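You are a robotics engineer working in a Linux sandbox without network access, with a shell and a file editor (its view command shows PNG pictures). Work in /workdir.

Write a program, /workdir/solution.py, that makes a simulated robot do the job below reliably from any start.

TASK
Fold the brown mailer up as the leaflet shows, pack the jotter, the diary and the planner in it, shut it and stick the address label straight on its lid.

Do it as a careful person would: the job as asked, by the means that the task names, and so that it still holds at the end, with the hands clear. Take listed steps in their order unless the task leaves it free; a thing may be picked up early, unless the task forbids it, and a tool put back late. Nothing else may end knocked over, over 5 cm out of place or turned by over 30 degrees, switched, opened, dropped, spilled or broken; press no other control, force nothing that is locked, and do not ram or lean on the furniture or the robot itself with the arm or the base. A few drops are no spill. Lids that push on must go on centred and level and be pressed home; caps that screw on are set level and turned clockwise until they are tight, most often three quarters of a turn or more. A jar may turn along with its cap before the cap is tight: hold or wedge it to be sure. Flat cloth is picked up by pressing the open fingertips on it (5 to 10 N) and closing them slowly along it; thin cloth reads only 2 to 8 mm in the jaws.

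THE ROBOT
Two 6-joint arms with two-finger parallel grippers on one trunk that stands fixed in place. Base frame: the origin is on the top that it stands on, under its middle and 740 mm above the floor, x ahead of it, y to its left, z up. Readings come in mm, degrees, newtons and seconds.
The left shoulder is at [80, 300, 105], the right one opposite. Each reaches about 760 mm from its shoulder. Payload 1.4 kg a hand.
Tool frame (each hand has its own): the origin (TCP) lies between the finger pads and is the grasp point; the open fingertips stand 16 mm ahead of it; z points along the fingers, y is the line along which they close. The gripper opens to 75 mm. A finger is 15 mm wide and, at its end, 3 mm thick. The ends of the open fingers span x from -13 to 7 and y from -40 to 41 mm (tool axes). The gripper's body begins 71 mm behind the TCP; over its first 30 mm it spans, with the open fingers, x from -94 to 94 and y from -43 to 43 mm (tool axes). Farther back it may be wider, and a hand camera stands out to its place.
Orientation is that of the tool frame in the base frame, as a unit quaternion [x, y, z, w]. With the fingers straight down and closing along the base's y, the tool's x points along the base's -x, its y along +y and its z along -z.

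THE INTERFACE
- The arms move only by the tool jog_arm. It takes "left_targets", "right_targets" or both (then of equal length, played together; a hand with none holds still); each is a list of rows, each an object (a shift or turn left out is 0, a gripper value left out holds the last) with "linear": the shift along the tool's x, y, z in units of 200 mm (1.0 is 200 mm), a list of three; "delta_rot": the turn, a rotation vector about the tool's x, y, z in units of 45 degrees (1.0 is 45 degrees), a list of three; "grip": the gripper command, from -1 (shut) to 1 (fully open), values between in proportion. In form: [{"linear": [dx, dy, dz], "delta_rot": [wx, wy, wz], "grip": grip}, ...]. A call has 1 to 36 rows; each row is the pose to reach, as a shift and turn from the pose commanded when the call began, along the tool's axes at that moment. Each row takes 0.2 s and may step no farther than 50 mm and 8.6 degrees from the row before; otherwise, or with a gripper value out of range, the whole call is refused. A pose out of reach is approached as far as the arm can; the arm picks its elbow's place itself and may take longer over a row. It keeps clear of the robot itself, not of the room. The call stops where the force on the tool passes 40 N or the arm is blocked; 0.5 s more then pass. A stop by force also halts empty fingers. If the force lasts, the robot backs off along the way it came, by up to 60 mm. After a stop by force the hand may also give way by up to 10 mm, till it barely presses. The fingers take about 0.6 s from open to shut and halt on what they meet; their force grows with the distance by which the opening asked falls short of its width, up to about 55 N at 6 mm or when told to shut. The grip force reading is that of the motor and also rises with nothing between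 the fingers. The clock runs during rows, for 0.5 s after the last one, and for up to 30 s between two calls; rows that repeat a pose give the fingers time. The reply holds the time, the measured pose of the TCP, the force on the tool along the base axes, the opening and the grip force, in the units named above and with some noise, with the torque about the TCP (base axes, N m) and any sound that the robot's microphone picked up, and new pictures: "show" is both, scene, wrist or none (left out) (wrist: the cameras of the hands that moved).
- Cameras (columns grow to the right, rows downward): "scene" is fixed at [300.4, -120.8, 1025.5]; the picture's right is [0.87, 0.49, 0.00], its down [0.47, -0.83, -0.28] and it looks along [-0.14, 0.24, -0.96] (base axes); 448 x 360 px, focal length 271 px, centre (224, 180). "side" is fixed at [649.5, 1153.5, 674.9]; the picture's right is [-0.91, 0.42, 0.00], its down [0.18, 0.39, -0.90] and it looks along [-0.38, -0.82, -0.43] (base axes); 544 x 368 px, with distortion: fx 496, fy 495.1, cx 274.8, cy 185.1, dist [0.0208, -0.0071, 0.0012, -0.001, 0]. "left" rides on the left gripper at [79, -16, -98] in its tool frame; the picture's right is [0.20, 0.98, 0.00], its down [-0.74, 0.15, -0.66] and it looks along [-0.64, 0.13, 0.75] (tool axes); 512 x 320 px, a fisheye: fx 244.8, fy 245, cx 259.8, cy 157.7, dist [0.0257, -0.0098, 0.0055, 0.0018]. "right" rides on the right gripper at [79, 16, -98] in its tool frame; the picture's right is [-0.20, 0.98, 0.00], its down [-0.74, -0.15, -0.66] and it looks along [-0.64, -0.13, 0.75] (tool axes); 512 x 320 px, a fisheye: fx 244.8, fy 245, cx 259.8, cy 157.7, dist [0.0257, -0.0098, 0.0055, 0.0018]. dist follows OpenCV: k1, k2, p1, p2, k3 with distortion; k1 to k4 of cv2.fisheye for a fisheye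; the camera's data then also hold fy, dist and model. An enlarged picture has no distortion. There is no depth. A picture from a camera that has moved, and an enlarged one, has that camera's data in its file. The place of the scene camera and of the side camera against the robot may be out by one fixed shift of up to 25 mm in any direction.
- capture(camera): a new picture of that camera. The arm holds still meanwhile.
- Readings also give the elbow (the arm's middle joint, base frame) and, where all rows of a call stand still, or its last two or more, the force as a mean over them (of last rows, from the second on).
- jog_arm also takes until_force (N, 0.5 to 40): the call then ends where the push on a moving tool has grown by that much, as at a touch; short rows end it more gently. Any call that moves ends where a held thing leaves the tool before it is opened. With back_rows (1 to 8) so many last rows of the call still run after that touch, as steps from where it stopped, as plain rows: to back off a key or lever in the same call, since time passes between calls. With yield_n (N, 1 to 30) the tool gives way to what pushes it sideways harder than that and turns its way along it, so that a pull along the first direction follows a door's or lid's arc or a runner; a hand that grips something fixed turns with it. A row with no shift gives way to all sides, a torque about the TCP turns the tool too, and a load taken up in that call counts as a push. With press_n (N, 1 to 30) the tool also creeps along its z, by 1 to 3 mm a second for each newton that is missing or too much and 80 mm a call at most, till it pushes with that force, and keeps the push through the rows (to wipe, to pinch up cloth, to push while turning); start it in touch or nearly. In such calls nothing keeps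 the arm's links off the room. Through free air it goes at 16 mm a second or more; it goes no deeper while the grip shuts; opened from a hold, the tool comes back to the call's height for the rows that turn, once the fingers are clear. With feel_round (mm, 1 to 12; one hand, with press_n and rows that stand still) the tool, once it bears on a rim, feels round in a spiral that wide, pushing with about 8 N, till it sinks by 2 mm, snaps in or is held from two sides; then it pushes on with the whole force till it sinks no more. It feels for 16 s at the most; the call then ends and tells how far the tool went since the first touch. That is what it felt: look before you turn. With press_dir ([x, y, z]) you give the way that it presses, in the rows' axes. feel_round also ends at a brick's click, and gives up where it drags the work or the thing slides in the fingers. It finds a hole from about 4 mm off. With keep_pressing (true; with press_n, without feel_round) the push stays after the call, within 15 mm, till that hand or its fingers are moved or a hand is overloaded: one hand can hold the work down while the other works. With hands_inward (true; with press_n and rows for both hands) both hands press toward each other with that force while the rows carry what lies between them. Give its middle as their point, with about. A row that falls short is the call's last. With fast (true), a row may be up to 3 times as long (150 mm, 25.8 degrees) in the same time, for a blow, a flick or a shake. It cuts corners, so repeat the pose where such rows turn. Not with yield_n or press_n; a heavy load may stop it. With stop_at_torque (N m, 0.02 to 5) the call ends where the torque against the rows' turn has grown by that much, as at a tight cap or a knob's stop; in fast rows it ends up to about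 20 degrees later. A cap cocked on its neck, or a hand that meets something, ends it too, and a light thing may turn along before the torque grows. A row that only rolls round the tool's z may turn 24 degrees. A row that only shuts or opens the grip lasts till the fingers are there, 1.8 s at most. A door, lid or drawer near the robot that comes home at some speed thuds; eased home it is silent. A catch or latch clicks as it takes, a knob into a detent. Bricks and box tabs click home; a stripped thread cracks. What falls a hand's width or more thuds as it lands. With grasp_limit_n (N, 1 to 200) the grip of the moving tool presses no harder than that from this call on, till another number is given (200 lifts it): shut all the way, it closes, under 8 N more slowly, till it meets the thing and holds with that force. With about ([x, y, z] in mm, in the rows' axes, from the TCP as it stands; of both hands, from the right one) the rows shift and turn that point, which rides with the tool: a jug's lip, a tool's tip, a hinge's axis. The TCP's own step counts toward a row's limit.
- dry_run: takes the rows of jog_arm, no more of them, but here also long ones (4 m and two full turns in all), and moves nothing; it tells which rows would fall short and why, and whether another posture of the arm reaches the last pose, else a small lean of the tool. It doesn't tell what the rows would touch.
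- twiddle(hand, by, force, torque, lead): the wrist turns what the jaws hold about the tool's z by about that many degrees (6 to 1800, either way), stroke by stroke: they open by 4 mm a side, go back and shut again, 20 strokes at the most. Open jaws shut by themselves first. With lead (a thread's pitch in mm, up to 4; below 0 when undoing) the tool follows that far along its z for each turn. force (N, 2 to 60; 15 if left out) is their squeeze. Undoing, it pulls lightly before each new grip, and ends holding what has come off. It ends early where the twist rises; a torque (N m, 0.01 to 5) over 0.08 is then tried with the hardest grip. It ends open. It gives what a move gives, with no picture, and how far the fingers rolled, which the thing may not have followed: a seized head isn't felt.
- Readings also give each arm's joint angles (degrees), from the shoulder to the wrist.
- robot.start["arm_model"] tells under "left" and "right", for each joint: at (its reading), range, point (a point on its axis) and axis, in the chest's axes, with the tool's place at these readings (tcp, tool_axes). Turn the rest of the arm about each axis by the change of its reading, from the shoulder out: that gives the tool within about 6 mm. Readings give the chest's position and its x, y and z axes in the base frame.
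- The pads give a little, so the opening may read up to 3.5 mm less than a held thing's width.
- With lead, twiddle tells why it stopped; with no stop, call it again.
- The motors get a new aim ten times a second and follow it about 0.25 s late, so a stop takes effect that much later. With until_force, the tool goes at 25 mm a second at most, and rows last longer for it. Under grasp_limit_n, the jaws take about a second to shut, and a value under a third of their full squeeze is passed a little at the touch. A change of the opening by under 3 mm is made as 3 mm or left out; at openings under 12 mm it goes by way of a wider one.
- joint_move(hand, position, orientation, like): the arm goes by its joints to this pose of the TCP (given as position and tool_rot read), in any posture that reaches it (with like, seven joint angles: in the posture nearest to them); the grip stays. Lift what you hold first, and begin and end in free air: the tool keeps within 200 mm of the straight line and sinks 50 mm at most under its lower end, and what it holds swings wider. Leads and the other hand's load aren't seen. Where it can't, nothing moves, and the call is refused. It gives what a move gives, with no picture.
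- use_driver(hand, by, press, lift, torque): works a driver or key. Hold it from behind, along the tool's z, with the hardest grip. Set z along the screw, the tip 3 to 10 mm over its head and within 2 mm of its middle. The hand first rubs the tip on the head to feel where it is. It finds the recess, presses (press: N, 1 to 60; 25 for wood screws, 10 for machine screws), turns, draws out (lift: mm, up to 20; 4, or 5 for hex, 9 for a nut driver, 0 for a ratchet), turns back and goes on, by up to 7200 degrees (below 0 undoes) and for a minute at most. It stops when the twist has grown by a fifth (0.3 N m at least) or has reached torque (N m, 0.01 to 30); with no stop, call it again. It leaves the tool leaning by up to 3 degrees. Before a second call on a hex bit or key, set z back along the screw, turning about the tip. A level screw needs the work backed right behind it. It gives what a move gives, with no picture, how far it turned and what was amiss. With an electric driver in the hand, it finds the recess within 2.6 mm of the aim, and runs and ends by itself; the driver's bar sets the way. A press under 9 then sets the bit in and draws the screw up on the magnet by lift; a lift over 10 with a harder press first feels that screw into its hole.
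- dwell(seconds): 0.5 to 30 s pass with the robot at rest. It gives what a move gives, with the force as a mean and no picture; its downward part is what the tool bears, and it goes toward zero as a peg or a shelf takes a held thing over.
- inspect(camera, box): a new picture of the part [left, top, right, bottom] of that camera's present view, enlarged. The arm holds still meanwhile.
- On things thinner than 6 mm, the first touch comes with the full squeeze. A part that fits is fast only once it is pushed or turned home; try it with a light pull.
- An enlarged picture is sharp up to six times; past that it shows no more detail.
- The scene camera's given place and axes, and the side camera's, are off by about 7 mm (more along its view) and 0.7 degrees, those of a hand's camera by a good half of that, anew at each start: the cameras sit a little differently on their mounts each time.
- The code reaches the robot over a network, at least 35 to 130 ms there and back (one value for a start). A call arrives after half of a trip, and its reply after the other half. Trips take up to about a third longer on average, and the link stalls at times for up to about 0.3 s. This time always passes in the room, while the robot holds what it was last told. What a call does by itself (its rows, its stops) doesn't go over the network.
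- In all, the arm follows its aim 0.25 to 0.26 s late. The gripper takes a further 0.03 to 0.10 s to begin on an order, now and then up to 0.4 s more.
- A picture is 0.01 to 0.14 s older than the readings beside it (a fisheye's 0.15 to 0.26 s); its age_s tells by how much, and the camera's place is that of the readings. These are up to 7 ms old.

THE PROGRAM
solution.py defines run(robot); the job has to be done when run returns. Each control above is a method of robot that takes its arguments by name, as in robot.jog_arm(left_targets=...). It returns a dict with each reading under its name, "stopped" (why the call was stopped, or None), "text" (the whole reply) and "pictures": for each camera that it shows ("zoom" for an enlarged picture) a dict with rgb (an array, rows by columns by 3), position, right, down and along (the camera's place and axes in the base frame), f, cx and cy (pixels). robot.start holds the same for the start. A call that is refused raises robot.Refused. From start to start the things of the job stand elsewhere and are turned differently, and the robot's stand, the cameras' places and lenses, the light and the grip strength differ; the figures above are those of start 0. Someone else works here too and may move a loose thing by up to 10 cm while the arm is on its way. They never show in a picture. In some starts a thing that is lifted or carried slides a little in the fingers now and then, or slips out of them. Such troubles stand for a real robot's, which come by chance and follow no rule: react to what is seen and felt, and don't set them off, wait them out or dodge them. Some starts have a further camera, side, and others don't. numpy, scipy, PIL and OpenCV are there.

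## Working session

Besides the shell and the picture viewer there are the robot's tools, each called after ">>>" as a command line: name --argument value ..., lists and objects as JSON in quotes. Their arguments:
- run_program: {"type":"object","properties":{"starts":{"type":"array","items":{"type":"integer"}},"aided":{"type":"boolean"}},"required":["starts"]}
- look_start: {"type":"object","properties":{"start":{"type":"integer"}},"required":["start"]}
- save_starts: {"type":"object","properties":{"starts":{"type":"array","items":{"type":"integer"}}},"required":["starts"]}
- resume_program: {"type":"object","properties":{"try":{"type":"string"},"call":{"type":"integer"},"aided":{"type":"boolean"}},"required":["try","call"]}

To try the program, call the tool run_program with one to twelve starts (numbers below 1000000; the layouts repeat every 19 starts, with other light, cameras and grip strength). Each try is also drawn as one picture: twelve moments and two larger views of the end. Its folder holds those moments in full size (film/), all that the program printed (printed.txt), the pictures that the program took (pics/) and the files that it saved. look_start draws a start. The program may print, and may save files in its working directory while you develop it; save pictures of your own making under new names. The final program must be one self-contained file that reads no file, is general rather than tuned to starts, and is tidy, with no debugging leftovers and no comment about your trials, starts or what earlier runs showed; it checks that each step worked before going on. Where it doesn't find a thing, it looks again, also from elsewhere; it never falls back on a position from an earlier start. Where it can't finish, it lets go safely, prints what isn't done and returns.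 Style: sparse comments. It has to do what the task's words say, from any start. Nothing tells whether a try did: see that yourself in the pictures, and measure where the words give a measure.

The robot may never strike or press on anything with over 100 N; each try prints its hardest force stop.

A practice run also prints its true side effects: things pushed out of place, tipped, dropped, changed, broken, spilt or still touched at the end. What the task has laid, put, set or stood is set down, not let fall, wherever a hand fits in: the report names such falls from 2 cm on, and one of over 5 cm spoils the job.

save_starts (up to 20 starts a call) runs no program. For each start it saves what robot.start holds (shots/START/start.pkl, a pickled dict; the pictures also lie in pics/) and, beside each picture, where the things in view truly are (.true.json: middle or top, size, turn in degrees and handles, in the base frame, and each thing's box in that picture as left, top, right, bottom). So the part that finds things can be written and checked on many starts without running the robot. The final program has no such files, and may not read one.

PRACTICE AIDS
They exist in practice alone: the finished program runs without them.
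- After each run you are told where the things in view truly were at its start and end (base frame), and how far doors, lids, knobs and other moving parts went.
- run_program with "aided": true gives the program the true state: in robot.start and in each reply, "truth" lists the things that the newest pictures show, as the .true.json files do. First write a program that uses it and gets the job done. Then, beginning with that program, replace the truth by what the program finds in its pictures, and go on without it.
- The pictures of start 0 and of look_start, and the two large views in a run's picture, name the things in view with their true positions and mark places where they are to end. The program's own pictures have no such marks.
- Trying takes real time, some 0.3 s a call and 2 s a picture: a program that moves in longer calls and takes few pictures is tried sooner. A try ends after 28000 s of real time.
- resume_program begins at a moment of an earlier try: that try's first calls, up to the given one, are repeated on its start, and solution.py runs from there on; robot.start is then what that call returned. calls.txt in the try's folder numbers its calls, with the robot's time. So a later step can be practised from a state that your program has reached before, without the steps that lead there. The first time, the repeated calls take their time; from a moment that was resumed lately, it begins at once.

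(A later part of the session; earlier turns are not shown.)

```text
truly, at the start (base frame, mm): brown mailer middle [225.0, 146.0, 2.0], turned 63.0 degrees; jotter middle [309.0, -163.0, 8.0], turned 114.0 degrees; brown mailer inside top [222.0, 148.0, 3.0], turned 63.0 degrees; diary middle [193.0, -162.0, 8.0], turned 112.0 degrees; planner middle [48.0, -132.0, 8.0], turned 107.0 degrees; address label middle [215.0, 479.0, 75.0], turned 105.0 degrees; brown mailer right inner wall middle [316.0, 327.0, 2.0], turned to 0.0 degrees (shut 90.0, open 0.0); brown mailer right front ear middle [360.0, 214.0, 2.0], turned to -0.0 degrees (shut 90.0, open 0.0); brown mailer right wall top middle [300.0, 295.0, 2.0], turned to 0.0 degrees (shut 90.0, open 0.0); brown mailer right outer wall middle [284.0, 263.0, 2.0], turned to -0.0 degrees (shut 90.0, open 0.0); spare roller middle [258.0, -350.0, 17.0], turned 90.0 degrees; brown mailer right back ear middle [199.0, 295.0, 2.0], turned to 0.0 degrees (shut 90.0, open 0.0); brown mailer front wall middle [307.0, 105.0, 2.0], turned to 0.0 degrees (shut 90.0, open 0.0); nylon spacer middle [198.0, -500.0, 122.0], turned 90.0 degrees; rubber roller middle [198.0, -500.0, 145.0], turned 90.0 degrees; worn roller middle [198.0, -500.0, 99.0], turned 90.0 degrees
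truly, at the end (base frame, mm): brown mailer middle [196.0, 219.0, 2.0], turned -67.0 degrees; jotter middle [199.0, 216.0, 11.0], turned -155.0 degrees; brown mailer inside top [200.0, 221.0, 3.0], turned -67.0 degrees; diary middle [390.0, -319.0, 8.0], turned -177.0 degrees; planner middle [345.0, -425.0, 8.0], turned -1.0 degrees; address label middle [215.0, 479.0, 75.0], turned 105.0 degrees; spare roller middle [258.0, -350.0, 17.0], turned 90.0 degrees; brown mailer left lid wing middle [209.0, 346.0, 125.0], turned to 1.1 degrees (shut 90.0, open 0.0); label feeder middle [174.0, 469.0, 38.0], turned 105.0 degrees; brown mailer tuck flap middle [256.0, 245.0, 210.0], turned to -0.4 degrees (shut 90.0, open 0.0); brown mailer lid middle [253.0, 243.0, 124.0], turned to -2.1 degrees (shut 90.0, open 0.0); spindle nut middle [198.0, -500.0, 191.0], turned 90.0 degrees; bronze bush middle [198.0, -500.0, 178.0], turned 90.0 degrees; steel collar middle [198.0, -500.0, 167.0], turned 90.0 degrees; rubber roller middle [198.0, -500.0, 145.0], turned 90.0 degrees; nylon spacer middle [198.0, -500.0, 122.0], turned 90.0 degrees
truly, parts that move: brown mailer right inner wall turns from 90 (shut) to 0 (open) degrees: 0 at the start, -11.3 to 109.1 on the way, 96.4 at the end; brown mailer right front ear turns from 90 (shut) to 0 (open) degrees: -0 at the start, -29.2 to 167.2 on the way, 89.5 at the end; brown mailer right wall top turns from 90 (shut) to 0 (open) degrees: 0 at the start, -9.7 to 84.6 on the way, 82.9 at the end; brown mailer right outer wall turns from 90 (shut) to 0 (open) degrees: -0 at the start, -0 to 90.9 on the way, 89.6 at the end; brown mailer right back ear turns from 90 (shut) to 0 (open) degrees: 0 at the start, -13.8 to 164.8 on the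 way, 89.5 at the end; brown mailer front wall turns from 90 (shut) to 0 (open) degrees: 0 at the start, 0 to 148.7 on the way, 89.4 at the end; brown mailer back wall turns from 90 (shut) to 0 (open) degrees: -0 at the start, -1.1 to 148.2 on the way, 89.9 at the end; brown mailer right lid wing turns from 90 (shut) to 0 (open) degrees: 0 at the start, 0 to 108.5 on the way, 76.3 at the end
EXC

start 148: the program ran to its end; ended at 1421 s after 525 calls; force stops 0; side effects: none; picture: runs/086_start148/film.png
truly, at the start (base frame, mm): brown mailer middle [234.0, 311.0, 2.0], turned 71.0 degrees; jotter middle [272.0, -33.0, 8.0], turned 70.0 degrees; brown mailer inside top [230.0, 312.0, 3.0], turned 71.0 degrees; diary middle [130.0, -33.0, 8.0], turned 72.0 degrees; planner middle [22.0, 116.0, 8.0], turned 82.0 degrees; address label middle [121.0, 635.0, 75.0], turned 101.0 degrees; brown mailer front wall middle [320.0, 282.0, 2.0], turned to 0.0 degrees (shut 90.0, open 0.0); brown mailer right front ear middle [358.0, 397.0, 2.0], turned to -0.0 degrees (shut 90.0, open 0.0); brown mailer left front ear middle [280.0, 167.0, 2.0], turned to -0.0 degrees (shut 90.0, open 0.0); brown mailer right outer wall middle [276.0, 435.0, 2.0], turned to -0.0 degrees (shut 90.0, open 0.0); brown mailer right wall top middle [287.0, 469.0, 2.0], turned to 0.0 degrees (shut 90.0, open 0.0); spare roller middle [208.0, -200.0, 17.0], turned 90.0 degrees; rubber roller middle [148.0, -350.0, 145.0], turned 90.0 degrees; worn roller middle [148.0, -350.0, 99.0], turned 90.0 degrees; brown mailer right inner wall middle [299.0, 502.0, 2.0], turned to 0.0 degrees (shut 90.0, open 0.0); spindle nut middle [148.0, -350.0, 191.0], turned 90.0 degrees
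truly, at the end (base frame, mm): brown mailer middle [244.0, 103.0, 2.0], turned 149.0 degrees; jotter middle [242.0, 108.0, 11.0], turned 61.0 degrees; brown mailer inside top [242.0, 100.0, 3.0], turned 149.0 degrees; diary middle [246.0, 104.0, 26.0], turned -121.0 degrees; planner middle [244.0, 103.0, 42.0], turned 60.0 degrees; address label middle [244.0, 107.0, 66.0], turned -31.0 degrees; spare roller middle [208.0, -200.0, 17.0], turned 90.0 degrees; spindle nut middle [148.0, -350.0, 191.0], turned 90.0 degrees; steel collar middle [148.0, -350.0, 167.0], turned 90.0 degrees; rubber roller middle [148.0, -350.0, 145.0], turned 90.0 degrees; worn roller middle [148.0, -350.0, 99.0], turned 90.0 degrees; rubber roller middle [148.0, -350.0, 53.0], turned 90.0 degrees; brown mailer left back ear middle [309.0, 27.0, 32.0], turned to 89.5 degrees (shut 90.0, open 0.0); brown mailer left wall top middle [326.0, 54.0, 67.0], turned to 82.4 degrees (shut 90.0, open 0.0); brown mailer left outer wall middle [329.0, 52.0, 34.0], turned to 89.6 degrees (shut 90.0, open 0.0); brown mailer left inner wall middle [322.0, 56.0, 35.0], turned to 96.9 degrees (shut 90.0, open 0.0)
truly, parts that move: brown mailer front wall turns from 90 (shut) to 0 (open) degrees: 0 at the start, 0 to 149.7 on the way, 89.4 at the end; brown mailer right front ear turns from 90 (shut) to 0 (open) degrees: -0 at the start, -34 to 162.7 on the way, 89.5 at the end; brown mailer left front ear turns from 90 (shut) to 0 (open) degrees: -0 at the start, -34 to 165 on the way, 89.5 at the end; brown mailer right outer wall turns from 90 (shut) to 0 (open) degrees: -0 at the start, -0 to 90.6 on the way, 89.6 at the end; brown mailer right wall top turns from 90 (shut) to 0 (open) degrees: 0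 at the start, 0 to 86.6 on the way, 85.8 at the end; brown mailer right inner wall turns from 90 (shut) to 0 (open) degrees: 0 at the start, 0 to 105.2 on the way, 93.6 at the end; brown mailer left outer wall turns from 90 (shut) to 0 (open) degrees: -0 at the start, -0 to 90.7 on the way, 89.6 at the end; brown mailer left wall top turns from 90 (shut) to 0 (open) degrees: 0 at the start, 0 to 83 on the way, 82.4 at the end

start 149: the program ran to its end; ended at 1456 s after 541 calls; force stops 0; side effects: none; picture: runs/086_start149/film.png
truly, at the start (base frame, mm): brown mailer middle [215.0, 157.0, 2.0], turned 88.0 degrees; jotter middle [292.0, -185.0, 8.0], turned 91.0 degrees; brown mailer inside top [211.0, 157.0, 3.0], turned 88.0 degrees; diary middle [171.0, -195.0, 8.0], turned 84.0 degrees; planner middle [55.0, -119.0, 8.0], turned 73.0 degrees; address label middle [317.0, 451.0, 75.0], turned 78.0 degrees; brown mailer right front ear middle [310.0, 274.0, 2.0], turned to -0.0 degrees (shut 90.0, open 0.0); spare roller middle [258.0, -350.0, 17.0], turned 90.0 degrees; brown mailer front wall middle [306.0, 153.0, 2.0], turned to 0.0 degrees (shut 90.0, open 0.0); brown mailer right outer wall middle [220.0, 288.0, 2.0], turned to -0.0 degrees (shut 90.0, open 0.0); brown mailer right wall top middle [222.0, 324.0, 2.0], turned to 0.0 degrees (shut 90.0, open 0.0); brown mailer right inner wall middle [223.0, 359.0, 2.0], turned to 0.0 degrees (shut 90.0, open 0.0); label feeder middle [275.0, 459.0, 38.0], turned 78.0 degrees; rubber roller middle [198.0, -500.0, 145.0], turned 90.0 degrees; worn roller middle [198.0, -500.0, 99.0], turned 90.0 degrees; spindle nut middle [198.0, -500.0, 191.0], turned 90.0 degrees
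truly, at the end (base frame, mm): brown mailer middle [225.0, 102.0, 2.0], turned 147.0 degrees; jotter middle [229.0, 110.0, 11.0], turned 58.0 degrees; brown mailer inside top [223.0, 99.0, 3.0], turned 147.0 degrees; diary middle [233.0, 105.0, 26.0], turned -123.0 degrees; planner middle [230.0, 109.0, 42.0], turned 57.0 degrees; address label middle [226.0, 103.0, 66.0], turned -32.0 degrees; label feeder middle [275.0, 459.0, 38.0], turned 78.0 degrees; spare roller middle [258.0, -350.0, 17.0], turned 90.0 degrees; spindle nut middle [198.0, -500.0, 191.0], turned 90.0 degrees; rubber roller middle [198.0, -500.0, 145.0], turned 90.0 degrees; worn roller middle [198.0, -500.0, 99.0], turned 90.0 degrees; brown mailer left wall top middle [305.0, 51.0, 67.0], turned to 81.1 degrees (shut 90.0, open 0.0); brown mailer left back ear middle [287.0, 24.0, 32.0], turned to 89.5 degrees (shut 90.0, open 0.0); brown mailer left outer wall middle [308.0, 49.0, 34.0], turned to 89.6 degrees (shut 90.0, open 0.0); brown mailer left inner wall middle [302.0, 53.0, 36.0], turned to 98.2 degrees (shut 90.0, open 0.0); brown mailer left lid wing middle [293.0, 58.0, 41.0], turned to 102.9 degrees (shut 90.0, open 0.0)
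truly, parts that move: brown mailer right front ear turns from 90 (shut) to 0 (open) degrees: -0 at the start, -36.1 to 162.6 on the way, 89.5 at the end; brown mailer front wall turns from 90 (shut) to 0 (open) degrees: 0 at the start, 0 to 150.2 on the way, 89.3 at the end; brown mailer right outer wall turns from 90 (shut) to 0 (open) degrees: -0 at the start, -0 to 90.6 on the way, 89.6 at the end; brown mailer right wall top turns from 90 (shut) to 0 (open) degrees: 0 at the start, 0 to 82 on the way, 82 at the end; brown mailer right inner wall turns from 90 (shut) to 0 (open) degrees: 0 at the start, 0 to 108.1 on the way, 97.3 at the end; brown mailer left inner wall turns from 90 (shut) to 0 (open) degrees: 0 at the start, 0 to 111.1 on the way, 98.2 at the end; brown mailer left front ear turns from 90 (shut) to 0 (open) degrees: -0 at the start, -36.1 to 163.1 on the way, 89.5 at the end; brown mailer back wall turns from 90 (shut) to 0 (open) degrees: -0 at the start, -1.3 to 148.4 on the way, 91.1 at the end

start 151: the program ran to its end; ended at 1420 s after 515 calls; force stops 0; side effects: none; picture: runs/086_start151/film.png
truly, at the start (base frame, mm): brown mailer middle [234.0, 171.0, 2.0], turned 86.0 degrees; jotter middle [255.0, -159.0, 8.0], turned 106.0 degrees; brown mailer inside top [230.0, 171.0, 3.0], turned 86.0 degrees; diary middle [142.0, -140.0, 8.0], turned 112.0 degrees; planner middle [30.0, -107.0, 8.0], turned 93.0 degrees; address label middle [65.0, 536.0, 75.0], turned 104.0 degrees; brown mailer right front ear middle [332.0, 286.0, 2.0], turned to -0.0 degrees (shut 90.0, open 0.0); brown mailer front wall middle [325.0, 165.0, 2.0], turned to 0.0 degrees (shut 90.0, open 0.0); brown mailer right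 outer wall middle [242.0, 302.0, 2.0], turned to -0.0 degrees (shut 90.0, open 0.0); brown mailer right wall top middle [245.0, 338.0, 2.0], turned to 0.0 degrees (shut 90.0, open 0.0); brown mailer right inner wall middle [247.0, 373.0, 2.0], turned to 0.0 degrees (shut 90.0, open 0.0); spare roller middle [208.0, -300.0, 17.0], turned 90.0 degrees; brown mailer right back ear middle [152.0, 298.0, 2.0], turned to 0.0 degrees (shut 90.0, open 0.0); nylon spacer middle [148.0, -450.0, 122.0], turned 90.0 degrees; rubber roller middle [148.0, -450.0, 145.0], turned 90.0 degrees; worn roller middle [148.0, -450.0, 99.0], turned 90.0 degrees
truly, at the end (base frame, mm): brown mailer middle [228.0, 99.0, 2.0], turned 151.0 degrees; jotter middle [231.0, 103.0, 11.0], turned 63.0 degrees; brown mailer inside top [226.0, 96.0, 3.0], turned 151.0 degrees; diary middle [227.0, 104.0, 26.0], turned 62.0 degrees; planner middle [229.0, 104.0, 42.0], turned 61.0 degrees; address label middle [226.0, 103.0, 66.0], turned -26.0 degrees; spare roller middle [208.0, -300.0, 17.0], turned 90.0 degrees; brown mailer left back ear middle [296.0, 25.0, 32.0], turned to 89.5 degrees (shut 90.0, open 0.0); brown mailer left wall top middle [312.0, 53.0, 67.0], turned to 82.9 degrees (shut 90.0, open 0.0); spindle nut middle [148.0, -450.0, 191.0], turned 90.0 degrees; bronze bush middle [148.0, -450.0, 178.0], turned 90.0 degrees; steel collar middle [148.0, -450.0, 167.0], turned 90.0 degrees; brown mailer left outer wall middle [315.0, 52.0, 34.0], turned to 89.6 degrees (shut 90.0, open 0.0); rubber roller middle [148.0, -450.0, 145.0], turned 90.0 degrees; nylon spacer middle [148.0, -450.0, 122.0], turned 90.0 degrees; brown mailer left inner wall middle [308.0, 55.0, 35.0], turned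 to 96.4 degrees (shut 90.0, open 0.0)
truly, parts that move: brown mailer right front ear turns from 90 (shut) to 0 (open) degrees: -0 at the start, -29.6 to 164.8 on the way, 89.5 at the end; brown mailer front wall turns from 90 (shut) to 0 (open) degrees: 0 at the start, 0 to 148.8 on the way, 89.4 at the end; brown mailer right outer wall turns from 90 (shut) to 0 (open) degrees: -0 at the start, -0 to 90.5 on the way, 89.7 at the end; brown mailer right wall top turns from 90 (shut) to 0 (open) degrees: 0 at the start, 0 to 81.1 on the way, 79.9 at the end; brown mailer right inner wall turns from 90 (shut) to 0 (open) degrees: 0 at the start, 0 to 117.3 on the way, 99.4 at the end; brown mailer right back ear turns from 90 (shut) to 0 (open) degrees: 0 at the start, -14.3 to 158.2 on the way, 89.5 at the end; brown mailer left inner wall turns from 90 (shut) to 0 (open) degrees: 0 at the start, 0 to 106.1 on the way, 96.4 at the end; brown mailer left front ear turns from 90 (shut) to 0 (open) degrees: -0 at the start, -29.6 to 163.6 on the way, 89.5 at the end

start 153: the program ran to its end; ended at 1417 s after 526 calls; force stops 0; side effects: none; picture: runs/086_start153/film.png
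truly, at the start (base frame, mm): brown mailer middle [240.0, 153.0, 2.0], turned 84.0 degrees; jotter middle [303.0, -129.0, 8.0], turned 105.0 degrees; brown mailer inside top [236.0, 154.0, 3.0], turned 84.0 degrees; diary middle [193.0, -196.0, 8.0], turned 93.0 degrees; planner middle [83.0, -112.0, 8.0], turned 106.0 degrees; address label middle [217.0, 475.0, 75.0], turned 107.0 degrees; brown mailer right front ear middle [341.0, 265.0, 2.0], turned to -0.0 degrees (shut 90.0, open 0.0); spare roller middle [258.0, -350.0, 17.0], turned 90.0 degrees; brown mailer right wall top middle [256.0, 319.0, 2.0], turned to 0.0 degrees (shut 90.0, open 0.0); brown mailer right outer wall middle [253.0, 284.0, 2.0], turned to -0.0 degrees (shut 90.0, open 0.0); brown mailer right inner wall middle [259.0, 354.0, 2.0], turned to 0.0 degrees (shut 90.0, open 0.0); brown mailer front wall middle [331.0, 144.0, 2.0], turned to 0.0 degrees (shut 90.0, open 0.0); brown mailer right back ear middle [162.0, 283.0, 2.0], turned to 0.0 degrees (shut 90.0, open 0.0); label feeder middle [176.0, 462.0, 38.0], turned 107.0 degrees; rubber roller middle [198.0, -500.0, 53.0], turned 90.0 degrees; brown mailer back wall middle [149.0, 162.0, 2.0], turned to -0.0 degrees (shut 90.0, open 0.0)
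truly, at the end (base frame, mm): brown mailer middle [220.0, 78.0, 2.0], turned 137.0 degrees; jotter middle [222.0, 84.0, 11.0], turned 47.0 degrees; brown mailer inside top [217.0, 75.0, 3.0], turned 137.0 degrees; diary middle [215.0, 89.0, 26.0], turned 47.0 degrees; planner middle [218.0, 86.0, 42.0], turned 47.0 degrees; address label middle [224.0, 82.0, 66.0], turned -42.0 degrees; spare roller middle [258.0, -350.0, 17.0], turned 90.0 degrees; label feeder middle [176.0, 462.0, 38.0], turned 107.0 degrees; brown mailer left wall top middle [290.0, 14.0, 67.0], turned to 79.3 degrees (shut 90.0, open 0.0); brown mailer left back ear middle [268.0, -10.0, 32.0], turned to 89.5 degrees (shut 90.0, open 0.0); brown mailer left outer wall middle [292.0, 11.0, 34.0], turned to 89.7 degrees (shut 90.0, open 0.0); brown mailer left inner wall middle [287.0, 16.0, 36.0], turned to 99.9 degrees (shut 90.0, open 0.0); rubber roller middle [198.0, -500.0, 53.0], turned 90.0 degrees; brown mailer left front ear middle [312.0, 38.0, 33.0], turned to 89.5 degrees (shut 90.0, open 0.0); brown mailer left lid wing middle [279.0, 22.0, 41.0], turned to 102.9 degrees (shut 90.0, open 0.0)
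truly, parts that move: brown mailer right front ear turns from 90 (shut) to 0 (open) degrees: -0 at the start, -32.4 to 163.6 on the way, 89.5 at the end; brown mailer right wall top turns from 90 (shut) to 0 (open) degrees: 0 at the start, 0 to 81.7 on the way, 81.7 at the end; brown mailer right outer wall turns from 90 (shut) to 0 (open) degrees: -0 at the start, -0 to 90.6 on the way, 89.6 at the end; brown mailer right inner wall turns from 90 (shut) to 0 (open) degrees: 0 at the start, 0 to 110.4 on the way, 97.6 at the end; brown mailer front wall turns from 90 (shut) to 0 (open) degrees: 0 at the start, 0 to 149.4 on the way, 89.3 at the end; brown mailer right back ear turns from 90 (shut) to 0 (open) degrees: 0 at the start, -14.6 to 165.7 on the way, 89.6 at the end; brown mailer back wall turns from 90 (shut) to 0 (open) degrees: -0 at the start, -1 to 148.5 on the way, 91 at the end; brown mailer left inner wall turns from 90 (shut) to 0 (open) degrees: 0 at the start, 0 to 116.2 on the way, 99.9 at the end

start 155: the program ran to its end; ended at 1430 s after 508 calls; force stops 0; side effects: none; picture: runs/086_start155/film.png
truly, at the start (base frame, mm): brown mailer middle [256.0, 107.0, 2.0], turned 91.0 degrees; jotter middle [296.0, -214.0, 8.0], turned 100.0 degrees; brown mailer inside top [252.0, 107.0, 3.0], turned 91.0 degrees; diary middle [177.0, -162.0, 8.0], turned 73.0 degrees; planner middle [56.0, -124.0, 8.0], turned 72.0 degrees; address label middle [224.0, 481.0, 75.0], turned 107.0 degrees; brown mailer right front ear middle [344.0, 229.0, 2.0], turned to -0.0 degrees (shut 90.0, open 0.0); spare roller middle [258.0, -350.0, 17.0], turned 90.0 degrees; brown mailer right inner wall middle [253.0, 309.0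, 2.0], turned to 0.0 degrees (shut 90.0, open 0.0); brown mailer right wall top middle [254.0, 274.0, 2.0], turned to 0.0 degrees (shut 90.0, open 0.0); brown mailer right outer wall middle [254.0, 238.0, 2.0], turned to -0.0 degrees (shut 90.0, open 0.0); brown mailer front wall middle [347.0, 108.0, 2.0], turned to 0.0 degrees (shut 90.0, open 0.0); brown mailer right back ear middle [164.0, 226.0, 2.0], turned to 0.0 degrees (shut 90.0, open 0.0); brown mailer left inner wall middle [259.0, -95.0, 2.0], turned to 0.0 degrees (shut 90.0, open 0.0); rubber roller middle [198.0, -500.0, 145.0], turned 90.0 degrees; worn roller middle [198.0, -500.0, 99.0], turned 90.0 degrees
truly, at the end (base frame, mm): brown mailer middle [238.0, 104.0, 2.0], turned 146.0 degrees; jotter middle [240.0, 107.0, 11.0], turned 57.0 degrees; brown mailer inside top [236.0, 101.0, 3.0], turned 146.0 degrees; diary middle [243.0, 107.0, 26.0], turned -123.0 degrees; planner middle [238.0, 108.0, 42.0], turned 56.0 degrees; address label middle [240.0, 107.0, 66.0], turned -34.0 degrees; spare roller middle [258.0, -350.0, 17.0], turned 90.0 degrees; label feeder middle [183.0, 469.0, 38.0], turned 107.0 degrees; spindle nut middle [198.0, -500.0, 191.0], turned 90.0 degrees; rubber roller middle [198.0, -500.0, 145.0], turned 90.0 degrees; worn roller middle [198.0, -500.0, 99.0], turned 90.0 degrees; brown mailer left wall top middle [317.0, 51.0, 67.0], turned to 82.1 degrees (shut 90.0, open 0.0); brown mailer left back ear middle [299.0, 24.0, 32.0], turned to 89.5 degrees (shut 90.0, open 0.0); brown mailer left outer wall middle [320.0, 49.0, 34.0], turned to 89.6 degrees (shut 90.0, open 0.0); rubber roller middle [198.0, -500.0, 53.0], turned 90.0 degrees; brown mailer left inner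 wall middle [314.0, 53.0, 35.0], turned to 97.2 degrees (shut 90.0, open 0.0)
truly, parts that move: brown mailer right front ear turns from 90 (shut) to 0 (open) degrees: -0 at the start, -30.9 to 161.1 on the way, 89.5 at the end; brown mailer right inner wall turns from 90 (shut) to 0 (open) degrees: 0 at the start, 0 to 111.1 on the way, 96.4 at the end; brown mailer right wall top turns from 90 (shut) to 0 (open) degrees: 0 at the start, 0 to 83 on the way, 82.9 at the end; brown mailer right outer wall turns from 90 (shut) to 0 (open) degrees: -0 at the start, -0 to 90.6 on the way, 89.6 at the end; brown mailer front wall turns from 90 (shut) to 0 (open) degrees: 0 at the start, 0 to 149 on the way, 89.3 at the end; brown mailer right back ear turns from 90 (shut) to 0 (open) degrees: 0 at the start, -14.4 to 163.5 on the way, 89.5 at the end; brown mailer left inner wall turns from 90 (shut) to 0 (open) degrees: 0 at the start, 0 to 112.6 on the way, 97.2 at the end; brown mailer left wall top turns from 90 (shut) to 0 (open) degrees: 0 at the start, -0.1 to 82.3 on the way, 82.1 at the end
```

```bash
cd /workdir; ls src; wc -l src/*.py; cat lg.sh; cat tr.sh
```

```text
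arm.py
arm0.py
base.py
camera.py
clear.py
dev.py
dev1.py
dev2.py
eyes.py
fit.py
job.py
kin.py
mailer.py
main.py
match.py
model.py
oldkin.py
solids.py
   222 src/arm.py
   224 src/arm0.py
   107 src/base.py
    57 src/camera.py
    73 src/clear.py
    46 src/dev.py
    38 src/dev1.py
   145 src/dev2.py
   106 src/eyes.py
   178 src/fit.py
  1001 src/job.py
    62 src/kin.py
    91 src/mailer.py
    13 src/main.py
    77 src/match.py
     1 src/model.py
    43 src/oldkin.py
    56 src/solids.py
  2540 total
#!/bin/bash
# lg.sh run [from-stage] [to-stage]; A=x shows all calls
cd /workdir; for d in $(ls -d runs/${1} 2>/dev/null || ls -d runs/${1}*); do echo $d; sed -n "/stage ${2:-[0-9]*} /,/stage ${3:-999} /p" $d/log.txt | grep -v "^\[[0-9]*\] [${A:-lr}] " | grep -v "^ *\^\|^  File\|^    " | sed -E "s/look [0-9]+ was.* is /look /; s/[fb]e\+=-[0-9]+ //g; s/(fe|be|o)[+-]=(89|90) ?//g; s/(t|i)[+-]=(8[0-3]|9[6-9]) //g; s/hand out of re//; s/the arm would meet/MEET/; s/([0-9]\.[0-9][0-9])[0-9]+/\1/g; s/ t-?0,-?0//g; s/#+ //" | grep -v "${X:-ZZZ}" | cut -c1-${W:-170} | head -${N:-70}; done
#!/bin/bash
# tr.sh RUN: troubles, with their stage
cd /workdir; for d in runs/${1}*; do awk -v d=${d#runs/} '/#### stage/{s=$4" "$5} /TROUBLE|Error|!.*stopped/ && !/held thing/{gsub(/ +/," "); print d, s, substr($0,1,'${W:-190}')}' $d/log.txt; done
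```

```bash
cd /workdir; ./tr.sh 086; ls runs/086_start146 | head -20
```

```text
086_start146 19 pack['diary', [446] # TROUBLE the diary is not packed
086_start146 19 pack['diary', [567] # TROUBLE the diary is not packed
086_start146 19 pack['diary', [671] # TROUBLE the diary is not packed
086_start57 27 fetch_label [484] ! 1370.3 [79, 488, 85] e [1, 1, 3] 1 F [2, -2, 3] o 0.0 {'stopped': 'stopped in row 1 (left hand): the force on the tool passed its limit at 47 N (the readings'}
calls.txt
ck.pkl
film
film.png
log.pkl
log.txt
pics
printed.txt
solution.py
```

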